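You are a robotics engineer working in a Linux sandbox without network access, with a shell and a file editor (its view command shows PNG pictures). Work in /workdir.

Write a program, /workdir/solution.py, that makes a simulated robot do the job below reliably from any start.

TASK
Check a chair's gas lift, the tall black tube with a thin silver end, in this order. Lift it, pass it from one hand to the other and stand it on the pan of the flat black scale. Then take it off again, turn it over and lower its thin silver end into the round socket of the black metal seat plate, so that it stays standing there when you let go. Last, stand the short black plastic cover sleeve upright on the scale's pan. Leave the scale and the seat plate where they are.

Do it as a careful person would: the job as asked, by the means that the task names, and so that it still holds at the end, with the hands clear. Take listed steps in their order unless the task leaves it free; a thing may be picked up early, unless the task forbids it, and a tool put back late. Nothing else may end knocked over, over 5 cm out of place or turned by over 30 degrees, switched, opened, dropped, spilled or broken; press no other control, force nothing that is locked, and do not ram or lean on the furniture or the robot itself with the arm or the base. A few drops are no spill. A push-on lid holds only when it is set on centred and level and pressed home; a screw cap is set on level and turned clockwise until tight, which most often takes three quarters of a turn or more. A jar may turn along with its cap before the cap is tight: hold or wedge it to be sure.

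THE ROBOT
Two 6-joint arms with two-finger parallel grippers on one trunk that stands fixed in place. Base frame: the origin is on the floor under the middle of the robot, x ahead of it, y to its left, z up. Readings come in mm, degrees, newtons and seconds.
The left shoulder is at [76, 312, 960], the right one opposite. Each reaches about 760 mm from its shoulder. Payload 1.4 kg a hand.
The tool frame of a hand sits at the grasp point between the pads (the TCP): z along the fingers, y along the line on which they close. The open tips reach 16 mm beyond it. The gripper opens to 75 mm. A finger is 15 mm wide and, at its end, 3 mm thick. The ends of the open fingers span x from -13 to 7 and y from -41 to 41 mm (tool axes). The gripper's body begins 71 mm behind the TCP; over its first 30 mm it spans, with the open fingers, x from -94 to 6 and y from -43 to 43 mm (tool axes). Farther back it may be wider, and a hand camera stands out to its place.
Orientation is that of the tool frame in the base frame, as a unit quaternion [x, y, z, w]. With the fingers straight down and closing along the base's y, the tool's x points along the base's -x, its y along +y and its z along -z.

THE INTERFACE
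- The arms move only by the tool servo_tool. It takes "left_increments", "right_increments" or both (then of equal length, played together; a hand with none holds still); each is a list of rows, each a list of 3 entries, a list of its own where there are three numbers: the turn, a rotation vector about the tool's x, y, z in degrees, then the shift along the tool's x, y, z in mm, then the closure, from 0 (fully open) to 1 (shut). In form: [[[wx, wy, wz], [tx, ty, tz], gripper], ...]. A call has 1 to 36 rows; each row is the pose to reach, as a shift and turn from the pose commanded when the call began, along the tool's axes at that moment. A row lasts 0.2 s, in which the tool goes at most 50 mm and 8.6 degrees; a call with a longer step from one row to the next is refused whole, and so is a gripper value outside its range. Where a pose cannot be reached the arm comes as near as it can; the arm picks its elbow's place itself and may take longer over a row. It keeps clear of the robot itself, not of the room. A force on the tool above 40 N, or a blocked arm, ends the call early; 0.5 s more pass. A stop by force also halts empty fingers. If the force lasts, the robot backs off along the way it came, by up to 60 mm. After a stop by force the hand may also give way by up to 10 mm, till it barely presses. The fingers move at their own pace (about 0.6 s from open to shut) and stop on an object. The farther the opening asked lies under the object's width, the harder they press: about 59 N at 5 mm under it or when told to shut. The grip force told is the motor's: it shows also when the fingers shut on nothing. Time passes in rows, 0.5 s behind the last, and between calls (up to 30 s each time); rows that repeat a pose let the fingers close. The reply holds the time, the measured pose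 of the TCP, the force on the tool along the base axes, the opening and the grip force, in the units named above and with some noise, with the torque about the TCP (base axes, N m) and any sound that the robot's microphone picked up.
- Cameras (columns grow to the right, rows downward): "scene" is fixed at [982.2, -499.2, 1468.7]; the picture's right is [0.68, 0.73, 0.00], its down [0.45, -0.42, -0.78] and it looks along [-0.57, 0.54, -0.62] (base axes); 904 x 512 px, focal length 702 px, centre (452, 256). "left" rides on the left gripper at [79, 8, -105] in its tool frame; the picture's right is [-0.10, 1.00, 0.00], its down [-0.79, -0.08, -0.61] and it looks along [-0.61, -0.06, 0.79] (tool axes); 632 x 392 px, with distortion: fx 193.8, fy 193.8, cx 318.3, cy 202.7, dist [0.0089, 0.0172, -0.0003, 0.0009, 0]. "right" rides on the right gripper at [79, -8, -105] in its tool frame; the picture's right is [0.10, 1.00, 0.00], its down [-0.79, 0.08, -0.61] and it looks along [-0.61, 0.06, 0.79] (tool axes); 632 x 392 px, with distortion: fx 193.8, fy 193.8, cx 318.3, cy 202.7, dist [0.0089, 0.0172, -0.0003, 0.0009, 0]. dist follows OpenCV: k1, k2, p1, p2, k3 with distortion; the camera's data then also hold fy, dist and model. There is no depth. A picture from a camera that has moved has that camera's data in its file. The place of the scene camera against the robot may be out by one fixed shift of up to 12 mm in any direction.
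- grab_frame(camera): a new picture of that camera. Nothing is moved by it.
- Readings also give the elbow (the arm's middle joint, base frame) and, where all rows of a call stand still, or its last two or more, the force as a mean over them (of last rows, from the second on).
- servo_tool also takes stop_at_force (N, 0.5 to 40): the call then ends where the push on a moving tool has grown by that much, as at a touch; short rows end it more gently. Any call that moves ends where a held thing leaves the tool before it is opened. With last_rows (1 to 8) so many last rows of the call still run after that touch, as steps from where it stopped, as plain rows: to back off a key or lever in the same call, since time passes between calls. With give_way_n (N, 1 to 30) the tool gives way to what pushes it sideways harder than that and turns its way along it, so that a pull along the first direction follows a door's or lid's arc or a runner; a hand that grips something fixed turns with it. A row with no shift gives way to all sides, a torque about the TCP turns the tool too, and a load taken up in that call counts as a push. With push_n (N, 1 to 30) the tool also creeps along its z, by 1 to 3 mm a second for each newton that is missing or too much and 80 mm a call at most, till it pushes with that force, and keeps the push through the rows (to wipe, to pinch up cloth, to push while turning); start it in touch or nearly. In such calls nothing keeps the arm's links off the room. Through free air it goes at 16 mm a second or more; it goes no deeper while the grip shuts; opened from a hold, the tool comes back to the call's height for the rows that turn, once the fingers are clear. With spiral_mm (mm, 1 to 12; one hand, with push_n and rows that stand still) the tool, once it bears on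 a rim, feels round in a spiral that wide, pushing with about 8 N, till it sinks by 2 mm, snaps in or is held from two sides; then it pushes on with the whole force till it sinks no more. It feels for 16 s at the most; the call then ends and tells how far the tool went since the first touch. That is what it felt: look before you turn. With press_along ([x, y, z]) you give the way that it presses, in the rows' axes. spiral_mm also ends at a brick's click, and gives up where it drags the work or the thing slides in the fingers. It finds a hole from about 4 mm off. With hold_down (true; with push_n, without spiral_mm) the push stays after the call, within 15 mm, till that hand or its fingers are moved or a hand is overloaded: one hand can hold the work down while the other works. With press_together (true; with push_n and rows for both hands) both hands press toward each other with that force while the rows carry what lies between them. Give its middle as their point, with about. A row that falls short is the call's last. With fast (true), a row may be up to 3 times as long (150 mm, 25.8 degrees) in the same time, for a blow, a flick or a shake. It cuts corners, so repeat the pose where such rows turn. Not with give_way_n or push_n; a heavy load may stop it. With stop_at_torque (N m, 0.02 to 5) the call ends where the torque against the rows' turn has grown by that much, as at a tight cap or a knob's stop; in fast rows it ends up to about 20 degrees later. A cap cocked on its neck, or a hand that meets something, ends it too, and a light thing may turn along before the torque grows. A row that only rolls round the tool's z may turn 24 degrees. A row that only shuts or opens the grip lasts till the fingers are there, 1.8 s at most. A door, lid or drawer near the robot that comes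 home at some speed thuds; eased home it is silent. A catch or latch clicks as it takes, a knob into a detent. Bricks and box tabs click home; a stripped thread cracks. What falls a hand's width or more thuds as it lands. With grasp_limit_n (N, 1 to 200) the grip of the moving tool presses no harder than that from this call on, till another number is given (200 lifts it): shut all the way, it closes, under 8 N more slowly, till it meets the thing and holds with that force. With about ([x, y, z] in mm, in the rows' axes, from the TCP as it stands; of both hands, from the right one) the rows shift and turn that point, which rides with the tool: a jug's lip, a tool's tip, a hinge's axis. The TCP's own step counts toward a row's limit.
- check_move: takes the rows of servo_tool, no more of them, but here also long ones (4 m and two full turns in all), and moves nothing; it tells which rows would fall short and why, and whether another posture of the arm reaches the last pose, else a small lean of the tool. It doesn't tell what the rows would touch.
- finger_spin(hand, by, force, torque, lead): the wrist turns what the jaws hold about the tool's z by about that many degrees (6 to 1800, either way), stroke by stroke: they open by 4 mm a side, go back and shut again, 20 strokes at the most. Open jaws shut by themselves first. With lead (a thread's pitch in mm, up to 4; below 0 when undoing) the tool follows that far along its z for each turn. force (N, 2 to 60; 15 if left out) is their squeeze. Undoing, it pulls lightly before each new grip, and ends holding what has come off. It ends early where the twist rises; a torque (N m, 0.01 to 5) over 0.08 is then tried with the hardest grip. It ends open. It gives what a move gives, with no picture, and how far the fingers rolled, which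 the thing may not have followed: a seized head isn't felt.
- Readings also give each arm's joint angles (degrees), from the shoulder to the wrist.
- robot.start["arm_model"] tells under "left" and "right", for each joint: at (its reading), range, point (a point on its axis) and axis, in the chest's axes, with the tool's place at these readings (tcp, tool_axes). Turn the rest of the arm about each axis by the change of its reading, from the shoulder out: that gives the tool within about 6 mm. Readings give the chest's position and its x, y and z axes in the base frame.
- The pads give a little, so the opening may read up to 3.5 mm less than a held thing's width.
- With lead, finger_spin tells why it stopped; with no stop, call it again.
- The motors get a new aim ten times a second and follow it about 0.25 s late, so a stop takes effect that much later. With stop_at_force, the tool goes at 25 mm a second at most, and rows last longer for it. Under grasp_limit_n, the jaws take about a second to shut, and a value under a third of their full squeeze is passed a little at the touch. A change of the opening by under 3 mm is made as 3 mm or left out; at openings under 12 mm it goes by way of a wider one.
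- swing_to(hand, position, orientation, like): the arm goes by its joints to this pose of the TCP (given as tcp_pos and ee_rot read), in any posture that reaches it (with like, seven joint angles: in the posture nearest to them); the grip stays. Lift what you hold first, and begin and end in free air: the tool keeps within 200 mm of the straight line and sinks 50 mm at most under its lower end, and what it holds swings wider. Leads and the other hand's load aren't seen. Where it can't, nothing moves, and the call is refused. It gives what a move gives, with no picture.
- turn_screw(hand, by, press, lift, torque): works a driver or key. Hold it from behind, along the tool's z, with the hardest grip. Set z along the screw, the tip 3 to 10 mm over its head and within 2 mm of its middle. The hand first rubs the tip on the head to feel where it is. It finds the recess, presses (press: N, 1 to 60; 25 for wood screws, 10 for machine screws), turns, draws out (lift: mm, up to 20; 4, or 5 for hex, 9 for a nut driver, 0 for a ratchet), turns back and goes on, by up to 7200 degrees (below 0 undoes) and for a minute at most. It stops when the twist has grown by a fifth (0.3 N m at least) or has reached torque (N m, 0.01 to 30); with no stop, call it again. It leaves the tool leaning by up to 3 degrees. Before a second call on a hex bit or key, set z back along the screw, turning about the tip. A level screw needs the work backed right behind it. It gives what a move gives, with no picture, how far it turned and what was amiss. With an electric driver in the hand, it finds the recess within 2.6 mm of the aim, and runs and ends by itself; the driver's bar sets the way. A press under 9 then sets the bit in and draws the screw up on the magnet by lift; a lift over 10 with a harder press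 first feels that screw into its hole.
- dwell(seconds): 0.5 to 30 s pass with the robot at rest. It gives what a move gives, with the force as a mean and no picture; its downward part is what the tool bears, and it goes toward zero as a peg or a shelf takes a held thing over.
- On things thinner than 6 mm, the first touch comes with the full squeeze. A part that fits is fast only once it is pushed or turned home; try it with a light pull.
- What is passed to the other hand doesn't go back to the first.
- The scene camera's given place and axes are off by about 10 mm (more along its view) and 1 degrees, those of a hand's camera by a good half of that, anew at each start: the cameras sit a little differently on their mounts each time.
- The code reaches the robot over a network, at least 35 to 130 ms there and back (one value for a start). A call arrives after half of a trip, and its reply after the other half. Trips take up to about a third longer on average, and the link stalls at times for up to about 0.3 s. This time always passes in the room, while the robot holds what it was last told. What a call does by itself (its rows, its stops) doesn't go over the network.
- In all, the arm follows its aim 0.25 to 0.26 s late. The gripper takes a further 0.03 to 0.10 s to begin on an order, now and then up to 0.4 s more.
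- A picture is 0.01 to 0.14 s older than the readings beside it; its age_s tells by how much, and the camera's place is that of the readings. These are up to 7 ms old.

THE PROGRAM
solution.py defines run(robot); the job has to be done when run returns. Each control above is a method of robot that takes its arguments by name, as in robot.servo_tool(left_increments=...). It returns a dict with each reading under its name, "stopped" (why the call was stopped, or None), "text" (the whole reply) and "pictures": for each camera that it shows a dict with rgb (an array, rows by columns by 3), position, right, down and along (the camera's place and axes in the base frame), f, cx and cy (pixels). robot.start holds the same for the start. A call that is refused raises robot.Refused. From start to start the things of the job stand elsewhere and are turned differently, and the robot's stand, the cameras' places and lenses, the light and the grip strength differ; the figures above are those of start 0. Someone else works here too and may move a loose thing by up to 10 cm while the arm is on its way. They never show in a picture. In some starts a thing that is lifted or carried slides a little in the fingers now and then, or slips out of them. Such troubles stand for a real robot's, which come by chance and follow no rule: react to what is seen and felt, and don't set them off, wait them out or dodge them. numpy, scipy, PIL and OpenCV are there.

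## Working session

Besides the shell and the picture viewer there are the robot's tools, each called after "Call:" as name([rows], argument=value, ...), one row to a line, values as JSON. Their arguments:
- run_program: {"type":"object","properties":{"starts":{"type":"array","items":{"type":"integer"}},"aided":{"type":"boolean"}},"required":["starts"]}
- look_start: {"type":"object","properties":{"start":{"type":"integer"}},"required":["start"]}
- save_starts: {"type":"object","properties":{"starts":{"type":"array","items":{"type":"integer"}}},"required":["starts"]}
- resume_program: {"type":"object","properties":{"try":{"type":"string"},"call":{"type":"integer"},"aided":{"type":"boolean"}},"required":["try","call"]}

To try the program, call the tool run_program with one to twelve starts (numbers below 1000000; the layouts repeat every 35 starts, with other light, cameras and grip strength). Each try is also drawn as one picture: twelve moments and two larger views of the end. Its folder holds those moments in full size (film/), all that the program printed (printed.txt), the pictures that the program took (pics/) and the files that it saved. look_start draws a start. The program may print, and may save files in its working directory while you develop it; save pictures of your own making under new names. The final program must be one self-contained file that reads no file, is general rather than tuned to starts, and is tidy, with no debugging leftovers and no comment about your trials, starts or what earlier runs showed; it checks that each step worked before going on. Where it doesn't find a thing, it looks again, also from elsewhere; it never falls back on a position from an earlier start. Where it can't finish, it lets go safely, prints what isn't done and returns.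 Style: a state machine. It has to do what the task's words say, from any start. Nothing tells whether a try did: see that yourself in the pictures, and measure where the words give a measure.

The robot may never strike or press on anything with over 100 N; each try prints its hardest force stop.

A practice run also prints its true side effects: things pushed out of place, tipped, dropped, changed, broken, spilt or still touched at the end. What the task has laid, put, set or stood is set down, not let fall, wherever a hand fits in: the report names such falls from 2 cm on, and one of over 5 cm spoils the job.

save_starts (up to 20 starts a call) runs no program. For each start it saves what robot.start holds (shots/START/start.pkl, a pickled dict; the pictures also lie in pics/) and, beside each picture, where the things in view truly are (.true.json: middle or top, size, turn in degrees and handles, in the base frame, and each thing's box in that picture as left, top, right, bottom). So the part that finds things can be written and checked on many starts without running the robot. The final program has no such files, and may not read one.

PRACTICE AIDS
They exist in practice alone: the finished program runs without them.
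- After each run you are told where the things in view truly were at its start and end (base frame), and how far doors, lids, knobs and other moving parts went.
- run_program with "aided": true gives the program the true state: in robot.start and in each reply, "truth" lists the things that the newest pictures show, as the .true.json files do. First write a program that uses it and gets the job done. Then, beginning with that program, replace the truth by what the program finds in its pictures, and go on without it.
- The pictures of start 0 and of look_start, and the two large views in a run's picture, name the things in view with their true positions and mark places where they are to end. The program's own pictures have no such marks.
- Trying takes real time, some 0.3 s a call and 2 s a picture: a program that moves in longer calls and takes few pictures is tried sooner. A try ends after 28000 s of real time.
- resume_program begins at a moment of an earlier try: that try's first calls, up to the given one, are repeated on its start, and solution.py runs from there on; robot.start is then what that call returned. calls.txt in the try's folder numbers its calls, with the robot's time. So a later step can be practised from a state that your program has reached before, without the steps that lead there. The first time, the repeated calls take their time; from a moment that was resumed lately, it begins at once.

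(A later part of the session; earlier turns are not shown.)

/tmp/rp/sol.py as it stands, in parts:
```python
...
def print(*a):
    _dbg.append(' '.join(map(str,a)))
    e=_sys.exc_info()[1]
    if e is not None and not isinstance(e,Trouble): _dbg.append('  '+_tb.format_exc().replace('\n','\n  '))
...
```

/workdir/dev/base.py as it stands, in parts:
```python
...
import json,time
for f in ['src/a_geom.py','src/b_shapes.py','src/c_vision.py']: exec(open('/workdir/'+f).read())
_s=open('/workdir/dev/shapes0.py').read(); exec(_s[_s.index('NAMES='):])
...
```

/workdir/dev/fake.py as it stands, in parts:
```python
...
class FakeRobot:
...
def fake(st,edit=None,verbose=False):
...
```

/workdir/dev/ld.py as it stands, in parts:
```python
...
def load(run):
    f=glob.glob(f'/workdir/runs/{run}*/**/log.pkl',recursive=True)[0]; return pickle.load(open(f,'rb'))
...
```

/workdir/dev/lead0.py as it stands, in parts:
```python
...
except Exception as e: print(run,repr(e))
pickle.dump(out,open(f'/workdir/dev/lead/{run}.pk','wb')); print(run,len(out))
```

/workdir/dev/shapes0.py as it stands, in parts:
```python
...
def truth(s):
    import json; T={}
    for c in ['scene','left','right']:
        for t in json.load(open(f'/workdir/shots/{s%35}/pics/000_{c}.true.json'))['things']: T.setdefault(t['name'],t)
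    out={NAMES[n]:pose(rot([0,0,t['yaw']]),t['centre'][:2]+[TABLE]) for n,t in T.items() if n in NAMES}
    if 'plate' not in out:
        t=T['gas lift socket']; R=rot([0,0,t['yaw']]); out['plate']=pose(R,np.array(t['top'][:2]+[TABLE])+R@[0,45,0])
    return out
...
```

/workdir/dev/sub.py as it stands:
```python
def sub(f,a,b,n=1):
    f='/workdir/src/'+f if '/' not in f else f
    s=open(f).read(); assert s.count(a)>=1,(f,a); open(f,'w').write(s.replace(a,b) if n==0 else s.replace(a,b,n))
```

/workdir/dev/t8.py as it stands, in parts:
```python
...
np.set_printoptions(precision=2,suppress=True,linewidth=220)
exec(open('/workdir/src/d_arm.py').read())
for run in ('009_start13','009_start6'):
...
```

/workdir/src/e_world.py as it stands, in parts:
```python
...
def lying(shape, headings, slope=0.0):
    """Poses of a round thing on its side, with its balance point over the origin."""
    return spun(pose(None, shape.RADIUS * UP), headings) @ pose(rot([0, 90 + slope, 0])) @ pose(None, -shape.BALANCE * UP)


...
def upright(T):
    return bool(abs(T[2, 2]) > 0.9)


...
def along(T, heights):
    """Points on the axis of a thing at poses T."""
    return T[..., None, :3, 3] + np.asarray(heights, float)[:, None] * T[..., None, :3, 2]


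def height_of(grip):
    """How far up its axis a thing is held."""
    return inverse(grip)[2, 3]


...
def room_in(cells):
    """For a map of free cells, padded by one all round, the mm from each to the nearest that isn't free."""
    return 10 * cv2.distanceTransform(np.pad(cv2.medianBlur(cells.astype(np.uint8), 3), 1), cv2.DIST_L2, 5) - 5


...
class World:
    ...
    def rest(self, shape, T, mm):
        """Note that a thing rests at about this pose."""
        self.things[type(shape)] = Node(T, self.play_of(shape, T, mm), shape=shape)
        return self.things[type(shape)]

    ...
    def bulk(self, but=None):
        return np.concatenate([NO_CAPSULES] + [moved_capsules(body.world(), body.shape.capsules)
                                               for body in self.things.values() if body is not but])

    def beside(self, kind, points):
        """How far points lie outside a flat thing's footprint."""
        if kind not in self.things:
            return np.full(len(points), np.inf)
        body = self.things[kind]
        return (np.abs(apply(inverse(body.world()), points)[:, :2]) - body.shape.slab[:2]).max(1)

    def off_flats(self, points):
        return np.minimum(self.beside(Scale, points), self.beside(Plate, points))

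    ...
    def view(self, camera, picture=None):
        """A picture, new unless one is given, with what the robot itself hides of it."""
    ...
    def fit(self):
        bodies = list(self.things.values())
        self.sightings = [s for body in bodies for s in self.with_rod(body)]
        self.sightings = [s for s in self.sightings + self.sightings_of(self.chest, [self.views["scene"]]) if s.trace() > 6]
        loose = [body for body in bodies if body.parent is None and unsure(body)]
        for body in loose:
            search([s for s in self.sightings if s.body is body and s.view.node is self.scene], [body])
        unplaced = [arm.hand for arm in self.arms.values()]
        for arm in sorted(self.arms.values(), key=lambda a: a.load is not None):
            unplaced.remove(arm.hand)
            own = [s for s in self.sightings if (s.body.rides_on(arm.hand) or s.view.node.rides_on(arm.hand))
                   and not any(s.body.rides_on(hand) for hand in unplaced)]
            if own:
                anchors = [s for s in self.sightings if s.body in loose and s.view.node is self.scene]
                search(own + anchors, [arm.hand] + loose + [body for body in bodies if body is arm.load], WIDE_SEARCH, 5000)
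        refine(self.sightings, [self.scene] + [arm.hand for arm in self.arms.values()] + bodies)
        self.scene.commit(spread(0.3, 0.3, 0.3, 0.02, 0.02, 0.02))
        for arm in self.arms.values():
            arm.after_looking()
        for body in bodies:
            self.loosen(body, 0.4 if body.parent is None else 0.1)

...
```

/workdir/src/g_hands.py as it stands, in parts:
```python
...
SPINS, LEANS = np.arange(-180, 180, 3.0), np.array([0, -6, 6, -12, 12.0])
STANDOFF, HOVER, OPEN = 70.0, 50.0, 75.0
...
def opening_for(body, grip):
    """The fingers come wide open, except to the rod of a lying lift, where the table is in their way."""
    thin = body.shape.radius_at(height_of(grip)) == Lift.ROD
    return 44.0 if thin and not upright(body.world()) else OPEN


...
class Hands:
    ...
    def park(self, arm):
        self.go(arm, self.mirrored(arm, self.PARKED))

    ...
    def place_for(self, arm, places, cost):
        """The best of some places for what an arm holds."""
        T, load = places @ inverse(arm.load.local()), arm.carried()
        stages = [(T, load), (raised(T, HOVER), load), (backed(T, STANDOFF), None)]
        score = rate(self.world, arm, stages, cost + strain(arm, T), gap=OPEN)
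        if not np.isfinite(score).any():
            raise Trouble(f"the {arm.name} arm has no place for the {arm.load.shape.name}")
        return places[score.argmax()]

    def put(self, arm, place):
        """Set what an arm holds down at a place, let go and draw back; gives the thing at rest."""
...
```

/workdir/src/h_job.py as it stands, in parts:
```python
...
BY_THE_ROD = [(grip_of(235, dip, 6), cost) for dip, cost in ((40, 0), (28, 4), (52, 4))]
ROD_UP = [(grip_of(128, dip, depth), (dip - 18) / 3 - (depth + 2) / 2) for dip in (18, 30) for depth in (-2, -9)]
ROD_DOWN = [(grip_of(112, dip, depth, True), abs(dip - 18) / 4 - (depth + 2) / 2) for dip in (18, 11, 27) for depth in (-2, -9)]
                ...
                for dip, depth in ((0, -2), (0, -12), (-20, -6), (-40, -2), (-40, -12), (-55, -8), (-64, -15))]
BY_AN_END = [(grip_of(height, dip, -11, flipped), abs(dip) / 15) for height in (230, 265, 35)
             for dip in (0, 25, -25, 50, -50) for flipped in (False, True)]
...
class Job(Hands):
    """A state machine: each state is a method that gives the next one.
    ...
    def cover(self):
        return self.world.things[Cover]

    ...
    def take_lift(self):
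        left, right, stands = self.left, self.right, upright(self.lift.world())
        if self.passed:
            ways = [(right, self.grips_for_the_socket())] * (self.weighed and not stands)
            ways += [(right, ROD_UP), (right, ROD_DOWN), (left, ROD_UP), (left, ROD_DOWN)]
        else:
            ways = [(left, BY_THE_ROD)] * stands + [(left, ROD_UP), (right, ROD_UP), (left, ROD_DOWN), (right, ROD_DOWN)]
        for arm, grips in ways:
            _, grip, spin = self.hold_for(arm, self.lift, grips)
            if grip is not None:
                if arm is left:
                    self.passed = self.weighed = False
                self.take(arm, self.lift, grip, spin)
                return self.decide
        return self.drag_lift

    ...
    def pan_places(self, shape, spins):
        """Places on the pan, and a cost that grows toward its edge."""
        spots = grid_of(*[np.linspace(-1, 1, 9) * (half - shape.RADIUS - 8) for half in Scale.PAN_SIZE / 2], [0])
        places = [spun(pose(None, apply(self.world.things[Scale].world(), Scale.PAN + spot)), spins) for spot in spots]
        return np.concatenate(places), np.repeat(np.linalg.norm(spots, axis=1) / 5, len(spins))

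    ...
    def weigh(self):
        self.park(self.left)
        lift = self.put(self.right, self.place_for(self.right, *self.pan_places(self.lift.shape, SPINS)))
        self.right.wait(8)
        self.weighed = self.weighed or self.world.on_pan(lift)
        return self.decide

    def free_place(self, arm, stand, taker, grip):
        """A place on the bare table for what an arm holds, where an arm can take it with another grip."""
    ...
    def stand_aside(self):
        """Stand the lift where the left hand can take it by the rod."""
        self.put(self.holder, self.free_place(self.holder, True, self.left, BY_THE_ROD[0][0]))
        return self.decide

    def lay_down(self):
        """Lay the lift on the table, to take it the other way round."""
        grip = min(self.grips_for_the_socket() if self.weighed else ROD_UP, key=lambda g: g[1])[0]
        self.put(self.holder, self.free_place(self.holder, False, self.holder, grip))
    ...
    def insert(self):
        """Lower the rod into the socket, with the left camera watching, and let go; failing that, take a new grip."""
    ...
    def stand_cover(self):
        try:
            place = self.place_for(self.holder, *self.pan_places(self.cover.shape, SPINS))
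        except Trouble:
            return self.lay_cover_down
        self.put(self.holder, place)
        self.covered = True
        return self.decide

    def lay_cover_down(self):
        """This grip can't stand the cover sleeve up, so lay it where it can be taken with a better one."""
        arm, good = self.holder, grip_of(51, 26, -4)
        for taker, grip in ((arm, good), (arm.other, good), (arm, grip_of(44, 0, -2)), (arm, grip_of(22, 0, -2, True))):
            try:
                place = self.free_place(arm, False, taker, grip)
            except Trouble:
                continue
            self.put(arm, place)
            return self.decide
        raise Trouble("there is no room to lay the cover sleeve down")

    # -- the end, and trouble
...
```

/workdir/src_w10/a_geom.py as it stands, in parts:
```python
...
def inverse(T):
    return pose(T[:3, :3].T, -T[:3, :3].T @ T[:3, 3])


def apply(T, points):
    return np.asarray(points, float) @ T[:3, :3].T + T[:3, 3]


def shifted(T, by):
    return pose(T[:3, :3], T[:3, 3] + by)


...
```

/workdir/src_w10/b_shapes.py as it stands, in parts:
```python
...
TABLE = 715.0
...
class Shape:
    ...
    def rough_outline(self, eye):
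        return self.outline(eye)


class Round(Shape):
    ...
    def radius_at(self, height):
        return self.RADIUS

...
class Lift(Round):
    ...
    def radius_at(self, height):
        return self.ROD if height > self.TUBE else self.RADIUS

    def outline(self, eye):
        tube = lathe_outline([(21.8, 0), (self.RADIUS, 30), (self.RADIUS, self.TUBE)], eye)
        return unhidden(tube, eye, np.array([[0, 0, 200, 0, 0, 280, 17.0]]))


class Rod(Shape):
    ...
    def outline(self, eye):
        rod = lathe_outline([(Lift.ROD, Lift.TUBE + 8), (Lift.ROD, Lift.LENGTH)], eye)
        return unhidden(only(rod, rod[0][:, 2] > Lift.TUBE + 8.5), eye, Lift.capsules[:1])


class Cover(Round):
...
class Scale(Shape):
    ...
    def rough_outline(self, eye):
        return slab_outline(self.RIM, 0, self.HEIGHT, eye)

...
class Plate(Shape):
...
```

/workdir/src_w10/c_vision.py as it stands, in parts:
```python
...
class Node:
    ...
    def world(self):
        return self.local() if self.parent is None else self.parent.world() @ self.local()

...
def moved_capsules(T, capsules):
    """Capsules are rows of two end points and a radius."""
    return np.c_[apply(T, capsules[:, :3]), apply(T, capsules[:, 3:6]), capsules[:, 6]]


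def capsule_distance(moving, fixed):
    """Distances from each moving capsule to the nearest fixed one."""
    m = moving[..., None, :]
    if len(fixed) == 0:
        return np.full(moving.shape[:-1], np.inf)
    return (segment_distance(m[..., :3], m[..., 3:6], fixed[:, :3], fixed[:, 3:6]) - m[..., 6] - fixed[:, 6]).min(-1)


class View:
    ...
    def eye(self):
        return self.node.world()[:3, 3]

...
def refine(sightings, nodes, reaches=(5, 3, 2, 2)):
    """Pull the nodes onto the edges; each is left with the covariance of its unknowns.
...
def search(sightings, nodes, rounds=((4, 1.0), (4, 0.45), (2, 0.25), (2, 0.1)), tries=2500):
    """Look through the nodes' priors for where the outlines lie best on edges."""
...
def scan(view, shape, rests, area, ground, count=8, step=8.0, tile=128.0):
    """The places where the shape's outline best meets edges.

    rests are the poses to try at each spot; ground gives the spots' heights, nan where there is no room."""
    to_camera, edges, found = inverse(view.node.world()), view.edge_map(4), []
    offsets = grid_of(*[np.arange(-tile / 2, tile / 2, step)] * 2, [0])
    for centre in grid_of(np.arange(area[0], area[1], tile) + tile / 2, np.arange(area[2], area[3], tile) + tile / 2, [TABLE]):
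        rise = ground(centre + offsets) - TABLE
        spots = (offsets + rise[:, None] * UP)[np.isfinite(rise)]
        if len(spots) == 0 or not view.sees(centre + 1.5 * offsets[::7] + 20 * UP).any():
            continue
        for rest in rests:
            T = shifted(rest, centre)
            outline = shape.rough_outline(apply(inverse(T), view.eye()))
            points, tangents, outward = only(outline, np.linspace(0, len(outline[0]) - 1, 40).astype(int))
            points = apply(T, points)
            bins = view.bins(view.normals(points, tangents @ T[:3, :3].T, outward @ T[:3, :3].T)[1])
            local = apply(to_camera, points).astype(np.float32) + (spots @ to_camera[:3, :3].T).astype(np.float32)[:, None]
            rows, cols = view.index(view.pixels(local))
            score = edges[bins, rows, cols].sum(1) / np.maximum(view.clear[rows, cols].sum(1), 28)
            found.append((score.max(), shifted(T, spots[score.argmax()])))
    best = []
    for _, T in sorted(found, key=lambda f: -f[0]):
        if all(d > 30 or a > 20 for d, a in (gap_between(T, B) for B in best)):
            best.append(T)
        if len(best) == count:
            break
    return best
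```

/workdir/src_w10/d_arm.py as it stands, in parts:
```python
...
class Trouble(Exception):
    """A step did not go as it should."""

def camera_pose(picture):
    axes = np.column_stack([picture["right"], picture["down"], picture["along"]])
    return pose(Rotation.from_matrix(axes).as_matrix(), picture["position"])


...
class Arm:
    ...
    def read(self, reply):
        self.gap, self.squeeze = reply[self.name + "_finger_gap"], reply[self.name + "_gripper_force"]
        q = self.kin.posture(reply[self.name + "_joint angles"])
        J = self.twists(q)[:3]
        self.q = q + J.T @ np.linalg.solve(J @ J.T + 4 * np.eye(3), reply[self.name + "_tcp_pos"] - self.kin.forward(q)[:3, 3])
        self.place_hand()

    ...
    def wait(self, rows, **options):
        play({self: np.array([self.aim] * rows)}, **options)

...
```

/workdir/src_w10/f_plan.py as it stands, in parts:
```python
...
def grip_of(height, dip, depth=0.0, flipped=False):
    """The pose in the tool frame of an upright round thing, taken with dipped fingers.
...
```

```bash
cd /workdir; cat > dev/fall.py <<'E'
import sys,pickle,glob,cv2,numpy as np
ims=[]
for run in sys.argv[1:]:
    log=pickle.load(open(glob.glob(f'/workdir/runs/{run}*')[0]+'/log.pkl','rb'))
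    k=next(i for i,e in enumerate(log) if e[2].get('stopped') and ('INJ' in e[2]['stopped'] or 'left the tool' in e[2]['stopped']))
    sc=[i for i in range(len(log)) if 'scene' in log[i][2]['pictures']]
    a=[i for i in sc if i<k][-1]; b=[i for i in sc if i>k]
    row=[]
    for i in (a,b[0],b[min(3,len(b)-1)]):
        im=cv2.resize(np.ascontiguousarray(log[i][2]['pictures']['scene']['rgb'][...,::-1]),(500,283),interpolation=cv2.INTER_AREA); cv2.putText(im,f'{run} {i}',(3,16),0,0.6,(0,255,255),2); row.append(im)
    ims.append(np.hstack(row))
    s=[]; last=None
    for i in range(a,len(log)):
        for t in log[i][2].get('truth',[]):
            if t['name']=='gas lift':
                c=np.array(t['centre'])
                if last is None or np.linalg.norm(c-last)>15: s.append(f"{i}:{c.astype(int).tolist()}"); last=c
    h=[x for x in log[k][1] if x.endswith('increments')][0].split('_')[0]
    print(run,k,h,log[k][2][h+'_tcp_pos'],' '.join(s[:9]))
cv2.imwrite('/tmp/m.png',np.vstack(ims))
E
python3 dev/fall.py 039_start234 039_start242 039_start243 039_start245 039_start246; grep -h INJECTED runs/039_start2{34,42,43,45,46}/dbg.txt
```

```text
039_start234 86 right [465.0, -255.1, 890.7] 84:[463, 0, 924] 86:[470, -273, 771] 155:[238, -280, 614] 156:[302, -280, 25]
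039_start242 27 left [537.5, 145.2, 1074.7] 23:[502, 158, 860] 51:[499, 158, 910] 54:[457, -55, 942] 81:[457, -56, 893] 84:[459, -55, 878] 103:[461, -53, 927] 106:[566, -497, 845] 107:[442, -571, 787] 110:[438, -578, 752]
039_start243 85 right [603.3, -100.8, 1020.3] 83:[510, -6, 925] 85:[705, -112, 740]
039_start245 86 right [512.6, -581.0, 890.2] 83:[477, 47, 925] 85:[612, -486, 996] 86:[587, -635, 740] 227:[601, -643, 740] 297:[626, -656, 740]
039_start246 118 right [567.1, -361.3, 1103.3] 116:[501, -562, 787] 118:[661, -386, 745]
Trouble in lay_down: INJECTED row 31 of 36
Trouble in insert: INJECTED row 7 of 36
Trouble in lay_down: INJECTED row 10 of 36
Trouble in insert: INJECTED row 31 of 36
```

View /tmp/m.png

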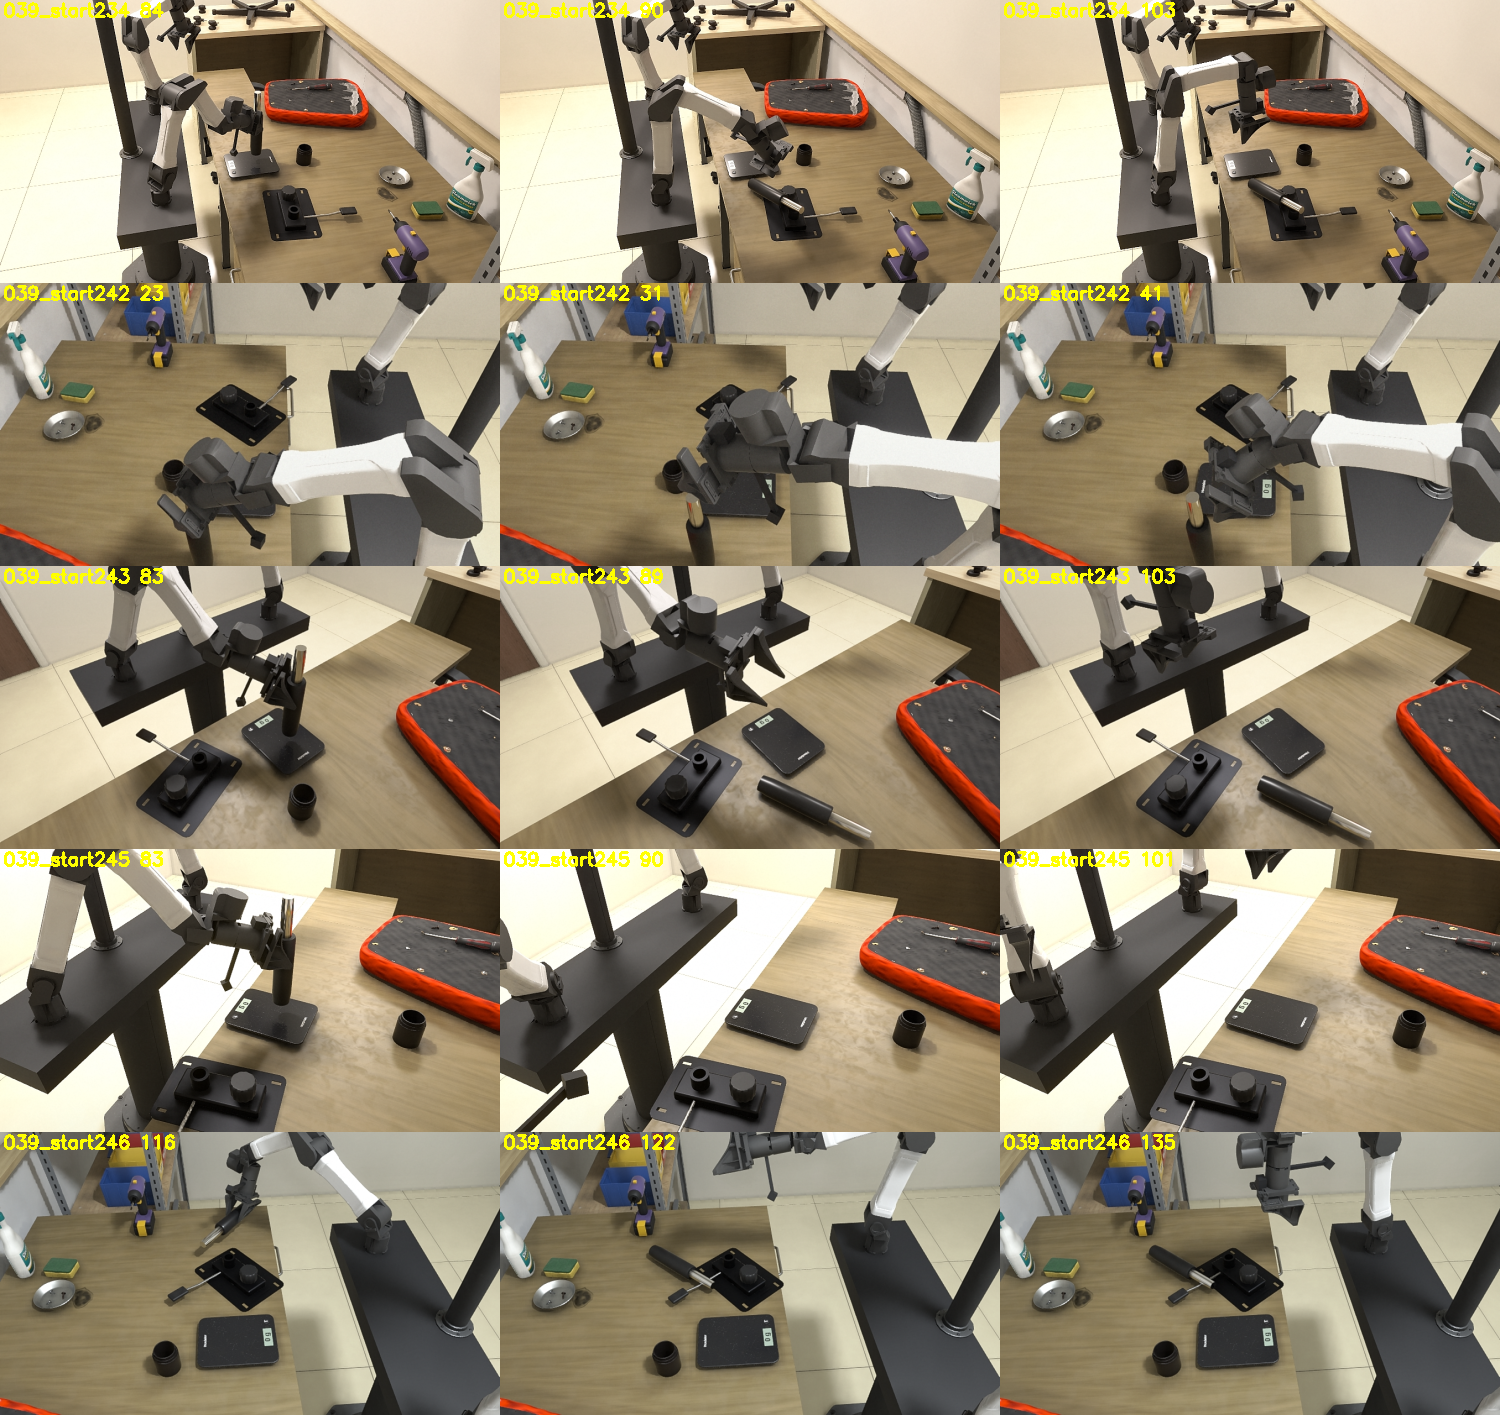

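```bash
cd /workdir; f=runs/039_start245/dbg.txt; n=$(grep -n "left the tool" $f | head -1 | cut -d: -f1); sed -n "$((n-6)),\$p" $f | grep -v "^  [0-9]* \(go\|line\)" | grep -v "find gas lift 0\.[0-4]" | cut -c1-150 | head -75
```

```text
  L79 sr se:95/- sc:94/94 ga:94/90 co:95/90 | [475.7 46.4 878.0] t0.0 err [-0.3 0.4 0.0] 0 0.5s
  80 grip r 1.0 49.4
  L84 sr se:93/- sc:94/- ga:88/94 co:96/94 | [476.4 46.8 924.7] t0.6 err [-0.6 -0.2 -0.3] 1 s128 dip19 dep-2 0.9s
STATE lay_down 84 t 146.7
Trouble in lay_down: stopped in row 16 (right hand): the held thing left the tool; the commanded pose is now the measured one
STATE recover 86 t 163.6
  88 grip r 0.0 74.5
  L92 slr se:92/-/78 sc:93/-/- co:96/99/- 0.6s
STATE search 92 t 171.6
  L95 slr se:91/-/80 sc:93/-/- co:96/99/- 0.7s
  find gas lift 0.62 [661.6 -511.9 739.8][-0.5 -0.8 -0.0]
  L100 slr se:92/93/93 sc:94/97/- co:96/98/- 0.8s
  find gas lift 0.83 [668.2 -514.2 739.8][-0.5 -0.8 -0.0]
  find gas lift 0.81 [668.0 -515.5 739.8][-0.5 -0.8 -0.0]
  L103 slr se:91/94/94 sc:95/98/- co:95/97/- ga:-/86/91 | [589.1 -636.2 739.8] t90.0 err [-2.9 1.8 -0.2] 90 1.0s
STATE take_lift 103 t 193.4
  hold right -inf None
  hold right -inf None
  hold right -inf None
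  hold left -inf None
  hold left -inf None
STATE drag_lift 103 t 193.4
  hold left -inf None
  hold right -5.2 [-11.0 0.0 230.0] dip -0
  105 grip r 0.41333333333333333 44.5
  L108 sr se:91/87 sc:94/- co:96/- ga:-/47 | [588.4 -636.0 739.8] t90.0 err [-3.6 2.0 -0.2] 90 0.5s
  L111 sr se:91/84 sc:94/- co:96/- ga:-/35 | [588.1 -636.4 739.8] t90.0 err [-3.9 1.6 -0.2] 90 0.5s
  L113 sr se:91/86 sc:94/- co:96/- ga:-/31 | [591.8 -632.1 739.8] t90.0 err [-0.2 5.9 -0.2] 90 0.5s
  L115 sr se:91/87 sc:93/- co:96/- ga:-/37 | [594.2 -625.2 739.8] t90.0 err [2.2 12.8 -0.2] 90 0.5s
Trouble in drag_lift: the gas lift isn't seen where it should be
STATE recover 115 t 227.3
  117 grip r 0.0 74.5
  L121 slr se:92/-/96 sc:94/-/- co:96/99/- 0.6s
STATE search 121 t 237.2
  L124 slr se:92/-/95 sc:93/-/- co:96/99/- 0.7s
Trouble in search: index 0 is out of bounds for axis 0 with size 0
  Traceback (most recent call last):
    File "solution.py", line 1876, in run
      state = state()
    File "solution.py", line 2403, in g
      out=f(s,*a,**k)
    File "solution.py", line 1934, in search
      guesses[shape] += [guess for view in world.views.values() if (guess := world.seek(shape, view))[0] > LIKELY]
                                                                             ~~~~~~~~~~^^^^^^^^^^^^^
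    File "solution.py", line 1349, in seek
      fits = [self.find(shape, view)]
              ~~~~~~~~~^^^^^^^^^^^^^
    File "solution.py", line 2403, in g
      out=f(s,*a,**k)
    File "solution.py", line 1328, in find
      found = scan(view, shape, rests, area, lambda spots: self.ground(shape, spots))
    File "solution.py", line 699, in scan
      points, tangents, outward = only(outline, np.linspace(0, len(outline[0]) - 1, 40).astype(int))
                                  ~~~~^^^^^^^^^^^^^^^^^^^^^^^^^^^^^^^^^^^^^^^^^^^^^^^^^^^^^^^^^^^^^^
    File "solution.py", line 248, in only
      return tuple(column[keep] for column in outline)
    File "solution.py", line 248, in <genexpr>
      return tuple(column[keep] for column in outline)
                   ~~~~~~^^^^^^
  IndexError: index 0 is out of bounds for axis 0 with size 0
  
STATE recover 124 t 237.2
  L129 slr se:92/-/96 sc:93/-/- co:95/99/- 0.7s
STATE search 129 t 250.3
  L132 slr se:92/-/96 sc:93/-/- co:95/99/- 0.7s
  find gas lift 0.56 [908.1 -678.4 715.0][0.0 0.0 1.0]
  find gas lift 0.69 [666.8 -515.7 739.8][-0.5 -0.8 -0.0]
  L135 slr se:92/-/96 sc:93/-/- co:96/99/- ga:-/-/94 | [590.2 -637.3 739.8] t90.0 err [-1.8 0.7 -0.2] 90 0.8s
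STATE take_lift 135 t 250.3
  hold right -inf None
  hold right -inf None
  hold right -inf None
  hold left -inf None
  hold left -inf None
STATE drag_lift 135 t 250.3
```

```bash
cd /workdir; python3 -c "
import cv2,numpy as np
ims=[cv2.imread(f'runs/039_start245/v{n:03d}.jpg')[:392,-632:] for n in (103,108,111,135)]
cv2.imwrite('/tmp/m.png',np.vstack([np.hstack(ims[:2]),np.hstack(ims[2:])]))"; grep -c . runs/039_start245/dbg.txt; grep "^Trouble" runs/039_start245/dbg.txt | cut -c1-100 | uniq -c
```

```text
668
      1 Trouble in lay_down: stopped in row 16 (right hand): the held thing left the tool; the commanded pos
      1 Trouble in drag_lift: the gas lift isn't seen where it should be
      1 Trouble in search: index 0 is out of bounds for axis 0 with size 0
      1 Trouble in drag_lift: the gas lift isn't seen where it should be
      1 Trouble in take_lift: the gas lift isn't seen where it should be
      3 Trouble in drag_lift: the gas lift isn't seen where it should be
      1 Trouble in take_lift: the gas lift isn't seen where it should be
      1 Trouble in drag_lift: the gas lift isn't seen where it should be
      1 Trouble in take_lift: the gas lift isn't seen where it should be
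      2 Trouble in drag_lift: no hand reaches the gas lift
      1 Trouble in search: index 0 is out of bounds for axis 0 with size 0
      4 Trouble in drag_lift: no hand reaches the gas lift
      1 Trouble in take_lift: the gas lift isn't seen where it should be
```

View /tmp/m.png

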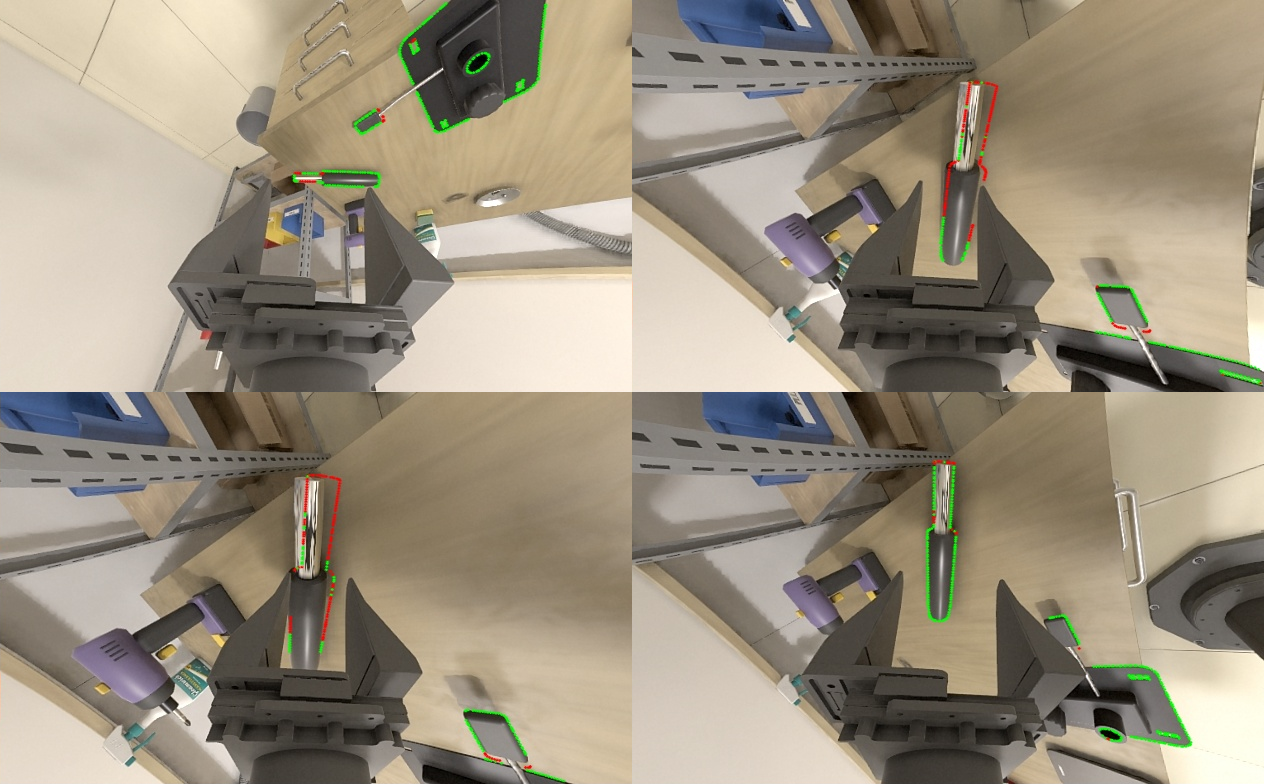

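```bash
cd /workdir; for s in 242 243; do f=runs/039_start$s/dbg.txt; n=$(grep -n "INJECTED" $f | head -1 | cut -d: -f1); echo == $s; sed -n "$n,\$p" $f | grep -v "^  [0-9]* \(go\|line\)" | grep -v "find gas lift 0\.[0-4]\|find cover sleeve 0\.[0-5]\|inf None\|^STATE \(recover\|search\)" | grep -v "^  L[0-9]* [a-z]* \(\(se\|sc\|co\):[-0-9/]* \)*[0-9.]*s$" | sed 's/ se:[^ ]* sc:[^ ]*//' | cut -c1-130 | head -30; done
```

```text
== 242
Trouble in insert: INJECTED row 7 of 36
  138 grip r 0.0 75.0
  find gas lift 0.86 [442.6 -735.5 739.8][0.6 0.8 0.0]
  find gas lift 0.69 [441.6 -735.8 739.8][0.6 0.8 0.0]
  L148 slr co:97/-/- ga:92/-/89 | [525.8 -618.7 739.8] t90.0 err [-1.2 0.3 -0.2] 90 1.0s
STATE take_lift 148 t 260.9
  hold right -16.8 [-9.0 0.0 112.0] dip -11
  L151 sr co:97/- ga:93/87 | [525.9 -618.7 739.8] t90.0 err [-1.1 0.3 -0.2] 90 0.5s
  L154 sr co:97/- ga:92/86 | [526.1 -618.4 739.8] t90.0 err [-0.9 0.6 -0.2] 90 0.5s
  L157 sr co:97/- ga:92/80 | [526.5 -618.2 739.8] t90.0 err [-0.5 0.8 -0.2] 90 0.5s
  L160 sr co:98/- ga:88/85 | [526.6 -618.3 739.8] t90.0 err [-0.4 0.7 -0.2] 90 0.5s
  161 grip r 1.0 49.5
Trouble in take_lift: stopped in row 7 (right hand): the held thing left the tool; the commanded pose is now the measured one
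  165 grip r 0.0 75.0
  find gas lift 0.85 [468.0 -752.8 739.8][0.6 0.8 0.0]
  find gas lift 0.75 [464.7 -750.6 739.8][0.6 0.8 0.0]
  L175 slr co:97/-/- ga:92/-/88 | [551.0 -635.6 739.8] t90.0 err [-1.0 -0.6 -0.2] 90 1.0s
STATE take_lift 175 t 304.2
  hold right -26.4 [-9.0 0.0 112.0] dip -11
  L178 sr co:97/- ga:91/78 | [551.2 -635.5 739.8] t90.0 err [-0.8 -0.5 -0.2] 90 0.5s
  L181 sr co:97/- ga:91/76 | [551.3 -635.6 739.8] t90.0 err [-0.7 -0.6 -0.2] 90 0.5s
  L184 sr co:98/- ga:92/81 | [551.4 -635.7 739.8] t90.0 err [-0.6 -0.7 -0.2] 90 0.5s
  185 grip r 1.0 49.5
Trouble in take_lift: stopped in row 10 (right hand): the held thing left the tool; the commanded pose is now the measured one
  189 grip r 0.0 74.7
  find gas lift 0.73 [563.5 -821.8 739.8][0.6 0.8 0.0]
  find gas lift 0.7 [562.0 -818.9 739.8][0.6 0.8 0.0]
  L199 slr co:97/-/- ga:94/-/91 | [647.5 -704.1 739.8] t90.0 err [-0.5 -0.1 -0.2] 90 0.9s
STATE take_lift 199 t 343.7
STATE drag_lift 199 t 343.7
== 243
Trouble in lay_down: INJECTED row 10 of 36
  87 grip r 0.0 74.8
  L138 slr co:26/-/- ga:50/-/86 | [709.6 -128.3 739.8] t90.0 err [4.6 -16.3 -0.2] 90 1.0s
STATE take_lift 138 t 344.5
STATE drag_lift 138 t 344.5
Trouble in drag_lift: no hand reaches the gas lift
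  find gas lift 0.53 [592.0 -159.7 715.0][0.0 0.0 1.0]
  L188 slr co:28/-/- ga:28/-/- | [598.3 -170.6 860.0] t0.0 err [-106.7 -58.6 120.0] 90 1.0s
STATE take_lift 188 t 526.3
  hold right -2.0 [-2.0 0.0 128.0] dip 18
  L192 sr co:25/- ga:33/15 | [598.3 -170.3 860.0] t0.0 err [-106.7 -58.3 120.0] 90 0.8s
  L195 sr co:28/8 ga:26/9 | [598.2 -170.5 860.0] t0.0 err [-106.8 -58.5 120.0] 90 0.9s
  L197 sr co:26/3 ga:17/21 | [596.6 -157.9 860.0] t0.0 err [-108.4 -45.9 120.0] 90 1.1s
  L199 sr co:24/8 ga:13/23 | [593.4 -158.3 860.0] t0.0 err [-111.6 -46.3 120.0] 90 1.1s
Trouble in take_lift: the gas lift isn't seen where it should be
  L251 slr co:26/-/- ga:73/-/90 | [446.6 -257.1 752.1] t90.0 err [-258.4 -145.1 12.1] 90 0.9s
STATE take_lift 251 t 731.4
STATE drag_lift 251 t 731.4
Trouble in drag_lift: no hand reaches the gas lift
  L301 slr co:26/-/- ga:38/-/- | [429.4 -80.7 742.0] t97.9 err [-275.6 31.3 2.0] 90 1.0s
STATE take_lift 301 t 903.8
  hold right -2.9 [-2.0 0.0 112.0] dip -11
  L304 sr co:25/22 ga:48/22 | [423.3 -75.3 731.1] t96.9 err [-281.7 36.7 -8.9] 90 1.1s
  L307 sr co:17/- ga:66/23 | [423.3 -75.2 730.7] t97.0 err [-281.7 36.8 -9.3] 90 1.0s
  L309 sr co:20/- ga:69/60 | [446.8 -73.7 720.7] t91.3 err [-258.2 38.3 -19.3] 90 1.0s
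  L312 sr co:17/- ga:46/71 | [447.3 -73.6 720.1] t91.1 err [-257.7 38.4 -19.9] 90 1.0s
  L315 sr co:15/- ga:44/71 | [447.3 -73.4 720.0] t91.1 err [-257.7 38.6 -20.0] 90 1.1s
  L319 sr co:14/- ga:49/70 | [447.2 -73.4 719.9] t91.0 err [-257.8 38.6 -20.1] 90 1.0s
  L323 sr co:12/- ga:50/70 | [447.4 -73.2 720.0] t91.0 err [-257.6 38.8 -20.0] 90 1.0s
  L327 sr co:16/- ga:47/73 | [447.3 -73.3 720.0] t90.9 err [-257.7 38.7 -20.0] 90 1.1s
```

```bash
cd /workdir/dev; cat t32.py; cat > /tmp/p2.py <<'E'
import sys; sys.path.insert(0,'/workdir/dev')
from sub import sub
sub('e_world.py','''        refine(self.sightings, [self.scene] + [arm.hand for arm in self.arms.values()] + bodies)
''','''        for body in loose:
            search([s for s in self.sightings if s.body is body], [body])
        refine(self.sightings, [self.scene] + [arm.hand for arm in self.arms.values()] + bodies)
''')
sub('c_vision.py','''            outline = shape.rough_outline(apply(inverse(T), view.eye()))
''','''            outline = shape.rough_outline(apply(inverse(T), view.eye()))
            if len(outline[0]) == 0:
                continue
''')
E
python3 /tmp/p2.py; sh mk.sh; python3 t32.py 039_start245 122 8 | cut -c1-150
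```

```text
"""replay with the current dev build; print the log from the first trouble on, and keep the job"""
import sys; from replay import *
run,stop=sys.argv[1],int(sys.argv[2])
J,G,loc=replay(run,stop,own=False,hooks=True)
L=G['_dbg']; k=next((i for i,l in enumerate(L) if l.startswith('Trouble')),len(L)-10)
print('\n'.join(l[:170] for l in L[max(k,len(L)-int(sys.argv[3])):]))
replay: End('end at 125')
  hold right -inf None
  hold right -inf None
  hold right -inf None
  hold left -inf None
  hold left -inf None
STATE drag_lift 121 t 237.2
  hold left -inf None
  hold right -6.6 [-11.0 0.0 230.0] dip -0
```

```bash
cd /workdir/dev; python3 t32.py 039_start245 122 24 | cut -c1-150 | head -14
```

```text
replay: End('end at 125')
  hold left -inf None
STATE drag_lift 103 t 193.4
  hold left -inf None
  hold right -6.1 [-11.0 0.0 230.0] dip -0
  104 go l 1 [42, -15, 0, 85, 0, 0] [4.7 0.1 -0.9][-0.1 -0.7 -0.2]
  105 grip r 0.41333333333333333 44.5
  106 go r 1 [-37, 45, -7, 15, 3, -91] [6.0 -3.1 6.3][5.0 6.8 -2.1]
  L108 sr se:91/89 sc:94/- co:96/- ga:-/89 | [592.0 -638.2 739.8] t90.0 err [0.0 -0.2 -0.2] 90 0.5s
  109 go r 1 [-37, 51, -6, 8, 2, -91] [0.5 1.7 5.4][5.4 7.9 -2.7]
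  L111 sr se:92/86 sc:94/- co:96/- ga:-/93 | [592.1 -638.5 739.8] t90.0 err [0.1 -0.5 -0.2] 90 0.4s
  116 line r [-19.4 14.9 35.7][5.4 7.9 -2.8]
Trouble in drag_lift: the right hand is held up
STATE recover 116 t 231.4
```

```bash
cd /workdir/dev; cat > t43.py <<'E'
"""planning coverage for a lift lying on the bare table"""
import sys; from fake import *
import collections
res=collections.Counter(); rows=[]
for k in range(int(sys.argv[1]),int(sys.argv[2])):
    rng=np.random.default_rng(k); st=k%35
    J=Job(FakeRobot(st)); W=J.world; T=truth(st); J.passed=J.weighed=True
    for n in T: W.rest(SH[n],T[n],.5)
    c=W.cells; ok=(c[:,0]>270)&(c[:,0]<900)&(c[:,1]>-750)&(c[:,1]<350)&(W.beside(Scale,c)>10)&(W.beside(Plate,c)>15)&~((c[:,0]>720)&(c[:,1]<-550))
    W.bare=ok.reshape(W.bare.shape); W.bare_room=W.known_room=room_in(W.bare)
    while True:
        p=np.array([rng.uniform(330,760),rng.uniform(-700,150),TABLE]); h=rng.uniform(-180,180); P=shifted(lying(Lift(),h),p)
        pts=along(P,np.linspace(0,290,9))
        if W.off_flats(pts[:7]).min()>22 and capsule_distance(moved_capsules(P,Lift.capsules),W.bulk(W.things[Lift])).min()>-2: break
    W.rest(SH['lift'],P,.5); got=[]
    def take(arm,body,grip,spin): G=inverse(grip); got.append(f'take {arm.name[0]} {-np.degrees(np.arcsin(G[2,2])):.0f}/{G[0,3]:.0f}')
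    J.take=take; J.park=lambda a:None
    def close_on(*a): raise Trouble('drag')
    J.close_on=close_on; t=time.time()
    try:
        s=J.take_lift()
        if s.__name__=='drag_lift': s()
    except Trouble as e: got.append(str(e))
    r=np.linalg.norm(p[:2]-[76,-312]); rel=(h-np.degrees(np.arctan2(p[1]+312,p[0]-76))+180)%360-180
    res[got[0][:6]]+=1
    if not got[0].startswith(('take','drag')): print(k,p[:2].round(),f'r{r:.0f} rel{rel:.0f}',got[0],f'{time.time()-t:.0f}s',flush=True)
print(dict(res))
E
two(){ (python3 t43.py 0 50 > /tmp/a.txt 2>&1 &  python3 t43.py 50 100 > /tmp/b.txt 2>&1; wait); cat /tmp/a.txt /tmp/b.txt; }
two | grep "{"
cat > /tmp/p3.py <<'E'
import sys; sys.path.insert(0,'/workdir/dev')
from sub import sub
sub('h_job.py','''BY_AN_END =''','''FALLEN_LIFT = [(grip_of(Lift.BALANCE, dip, depth, flipped), abs(dip) / 15 - depth / 2)
               for dip in (0, 25, -25, 45, -45, 60) for depth in (-2, -10) for flipped in (False, True)]
BY_AN_END =''')
sub('h_job.py','''            ways += [(right, ROD_UP), (right, ROD_DOWN), (left, ROD_UP), (left, ROD_DOWN)]
        else:
            ways = [(left, BY_THE_ROD)] * stands + [(left, ROD_UP), (right, ROD_UP), (left, ROD_DOWN), (right, ROD_DOWN)]
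''','''            ways += [(arm, grips) for arm in (right, left) for grips in kinds]
        else:
            ways = [(left, BY_THE_ROD)] * stands + [(arm, grips) for grips in kinds for arm in (left, right)]
''')
sub('h_job.py','''        if self.passed:
            ways =''','''        kinds = [ROD_UP, ROD_DOWN] + [FALLEN_LIFT] * (not stands)
        if self.passed:
            ways =''')
sub('g_hands.py','''    """The fingers come wide open, except to the rod of a lying lift, where the table is in their way."""
    thin = body.shape.radius_at(height_of(grip)) == Lift.ROD
    return 44.0 if thin and not upright(body.world()) else OPEN
''','''    """The fingers come wide open, except for a shallow grip on a lying thing, where the table is in their way."""
    if upright(body.world()) or inverse(grip)[0, 3] > -9.5:
        return OPEN
    return min(2 * body.shape.radius_at(height_of(grip)) + 15, OPEN)
''')
E
python3 /tmp/p3.py; two
```

```text
{'drag': 31, 'take l': 2, 'take r': 16, 'no han': 1}
{'no han': 3, 'drag': 31, 'take l': 3, 'take r': 13}
31 [ 718. -642.] r722 rel89 no hand reaches the gas lift 1s
{'take r': 38, 'drag': 8, 'take l': 3, 'no han': 1}
53 [ 731. -611.] r720 rel84 no hand reaches the gas lift 1s
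72 [ 690. -694.] r724 rel-65 no hand reaches the gas lift 1s
{'drag': 12, 'take r': 35, 'no han': 2, 'take l': 1}
```

```bash
cd /workdir/dev; cat > /tmp/p4.py <<'E'
import sys; sys.path.insert(0,'/workdir/dev')
from sub import sub
sub('d_arm.py','''def camera_pose(picture):''','''class NoPlace(Trouble):
    """A load can't be put where it should go with the grip that it has."""


def camera_pose(picture):''')
sub('g_hands.py','''            raise Trouble(f"the {arm.name} arm has no place for''','''            raise NoPlace(f"the {arm.name} arm has no place for''')
sub('h_job.py','''        self.park(self.left)
        lift = self.put(self.right, self.place_for(self.right, *self.pan_places(self.lift.shape, SPINS)))
        self.right.wait(8)
''','''        self.park(self.left)
        try:
            lift = self.put(self.right, self.place_for(self.right, *self.pan_places(self.lift.shape, SPINS)))
        except NoPlace:
            return self.lay_down
        self.right.wait(8)
''')
sub('h_job.py','''        self.put(self.holder, self.free_place(self.holder, True, self.left, BY_THE_ROD[0][0]))
        return self.decide
''','''        try:
            self.put(self.holder, self.free_place(self.holder, True, self.left, BY_THE_ROD[0][0]))
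        except NoPlace:
            return self.lay_down
        return self.decide
''')
sub('h_job.py','''        try:
            place = self.place_for(self.holder, *self.pan_places(self.cover.shape, SPINS))
        except Trouble:
            return self.lay_cover_down
        self.put(self.holder, place)
''','''        try:
            self.put(self.holder, self.place_for(self.holder, *self.pan_places(self.cover.shape, SPINS)))
        except NoPlace:
            return self.lay_cover_down
''')
sub('h_job.py','''            try:
                place = self.free_place(arm, False, taker, grip)
            except Trouble:
                continue
            self.put(arm, place)
            return self.decide
''','''            with suppress(NoPlace):
                self.put(arm, self.free_place(arm, False, taker, grip))
                return self.decide
''')
E
python3 /tmp/p4.py; cat > t44.py <<'E'
import sys; from fake import *; F=sys.modules["fake"]
_J=F.Job; stage=[0]
class JJ(_J):
    def __init__(s,r): super().__init__(r); s.passed=stage[0]>0; s.weighed=stage[0]>1
F.Job=JJ
for k in range(int(sys.argv[1]),int(sys.argv[2])):
    rng=np.random.default_rng(k); st=k%35; info=[]; stage[0]=[0,1,2,2][k%4]
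    def edit(T):
        while True:
            p=np.array([rng.uniform(330,720),rng.uniform(-660,100) if stage[0]>1 else rng.uniform(-200,260),TABLE]); h=rng.uniform(-180,180); P=shifted(lying(Lift(),h),p)
            pts=along(P,np.linspace(0,290,9)); d=lambda n,sh:(np.abs(apply(inverse(T[n]),pts)[:,:2])-sh.slab[:2]).max(1).min()
            bulk=np.r_[moved_capsules(T['plate'],Plate.capsules),moved_capsules(T['cover'],Cover.capsules)]
            if min(d('plate',Plate),d('scale',Scale))>18 and capsule_distance(moved_capsules(P,Lift.capsules),bulk).min()>0: break
        T['lift']=P; info.append(f's{stage[0]} {p[:2].round()} h{h:.0f}')
    J,o=F.fake(st,edit); print(k,info[0],o,flush=True)
E
(python3 t44.py 0 16 > /tmp/a.txt 2>&1 &  python3 t44.py 16 32 > /tmp/b.txt 2>&1; wait); cat /tmp/a.txt /tmp/b.txt | sed 's/ e[0-9-]*//g; s/ | @[-0-9,]*//g' | cut -c1-190 | awk '/TROUBLE|Error/ || NR%5==0'; ls ../runs | grep -E "^03[0-9]" | cut -c1-3 | uniq -c | tr '\n' ' '
```

```text
4 s0 [542. 215.] h-8 l:118/-25/-2 | l:128/18/-2 | l:235/40/6 | r:128/18/-2 c0 | r:128/18/-2 | r:112/-18/-2 | l:51/26/3 c0 23s
9 s1 [633. 129.] h150 l:118/45/-2 | l:128/18/-2 | l:235/40/6 | r:128/18/-2 c0 | r:128/18/-2 | r:112/-18/-2 | FETCH [-69.  47.] lean 168 | l:51/26/3 c0 29s
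14 s2 [ 654. -386.] h73 r:112/-11/-9 | r:60/21/3 c22 9s
19 s2 [ 353. -424.] h79 r:112/-18/-2 | FETCH [-59. -53.] lean 168 | r:40/34/-10 c0 14s
24 s0 [650. 128.] h-32 l:118/-45/-2 | l:128/18/-9 | l:235/40/6 | r:128/18/-2 c0 | r:128/18/-2 | r:112/-18/-2 | r:51/26/3 c0 22s
29 s1 [423. 163.] h42 r:118/-45/-2 | r:128/18/-2 c0 | r:128/18/-2 | r:112/-18/-2 | r:34/45/-15 c0 21s
     12 030       1 031       1 032      10 033      12 034       4 035      12 036      12 037      10 039 
```

```bash
cd /workdir/dev; cat > cases.py <<'E'
"""lists logged falls of the lift: run, index of the stop, groups of pictures while the lift stays put"""
import pickle,glob,os,numpy as np
out=[]
for d in sorted(glob.glob('/workdir/runs/0[2-9]*')):
    if not os.path.exists(d+'/log.pkl') or not os.path.exists(d+'/dbg.txt') or int(d.split('/')[-1][:3])<26: continue
    txt=open(d+'/dbg.txt').read()
    if 'INJECTED' not in txt and 'left the' not in txt: continue
    log=pickle.load(open(d+'/log.pkl','rb'))
    sts=[int(l.split()[2]) for l in txt.split('\n') if l.startswith('STATE search')]; done=[]
    for k in sts:
        tr=[(i,t) for i in range(k,min(len(log),k+90)) for t in log[i][2].get('truth',[]) if t['name']=='gas lift']
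        if not tr or not 30<tr[0][1]['tilt']<150: continue
        c=np.array(tr[0][1]['centre'])
        if any(np.linalg.norm(c-x)<25 for x in done) or c[2]<700: continue
        done.append(c); end=next((i for i,t in tr if np.linalg.norm(np.array(t['centre'])-c)>6),min(len(log),k+90))
        out.append((d.split('/')[-1],k,end,c,tr[0][1]['tilt'])); print(out[-1][0],k,end,c.round(),tr[0][1]['tilt'],flush=True)
pickle.dump(out,open('cases.pkl','wb'))
E
python3 cases.py
```

```text
026_start41 125 188 [ 724. -586.  740.] 90
027_start41 125 147 [ 724. -586.  740.] 90
028_start41 125 147 [ 724. -586.  740.] 90
029_start41 125 147 [ 724. -586.  740.] 90
030_start72 120 142 [ 525. -577.  740.] 90
030_start78 125 160 [ 410. -562.  740.] 90
031_start72 120 142 [ 525. -577.  740.] 90
031_start72 300 304 [ 667. -162.  984.] 146
032_start72 120 142 [ 525. -577.  740.] 90
033_start80 89 116 [539. 161. 746.] 97
033_start80 122 212 [545. 205. 740.] 90
033_start85 146 236 [693. 307. 740.] 90
033_start86 92 123 [ 779. -246.  740.] 90
033_start86 146 236 [ 650. -387.  740.] 90
033_start87 121 211 [ 590. -390.  740.] 90
033_start87 431 521 [ 465. -466.  745.] 87
033_start90 88 113 [ 773. -299.  740.] 90
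036_start217 121 142 [ 328. -503.  740.] 90
039_start234 92 155 [ 470. -273.  771.] 76
039_start242 142 163 [ 527. -619.  740.] 90
039_start242 169 187 [ 552. -635.  740.] 90
039_start242 193 258 [ 648. -704.  740.] 90
039_start242 273 363 [ 704. -714.  740.] 90
039_start243 91 181 [ 705. -112.  740.] 90
039_start245 92 182 [ 592. -638.  740.] 90
039_start245 309 399 [ 626. -656.  740.] 90
039_start246 124 214 [ 661. -386.  745.] 88
```

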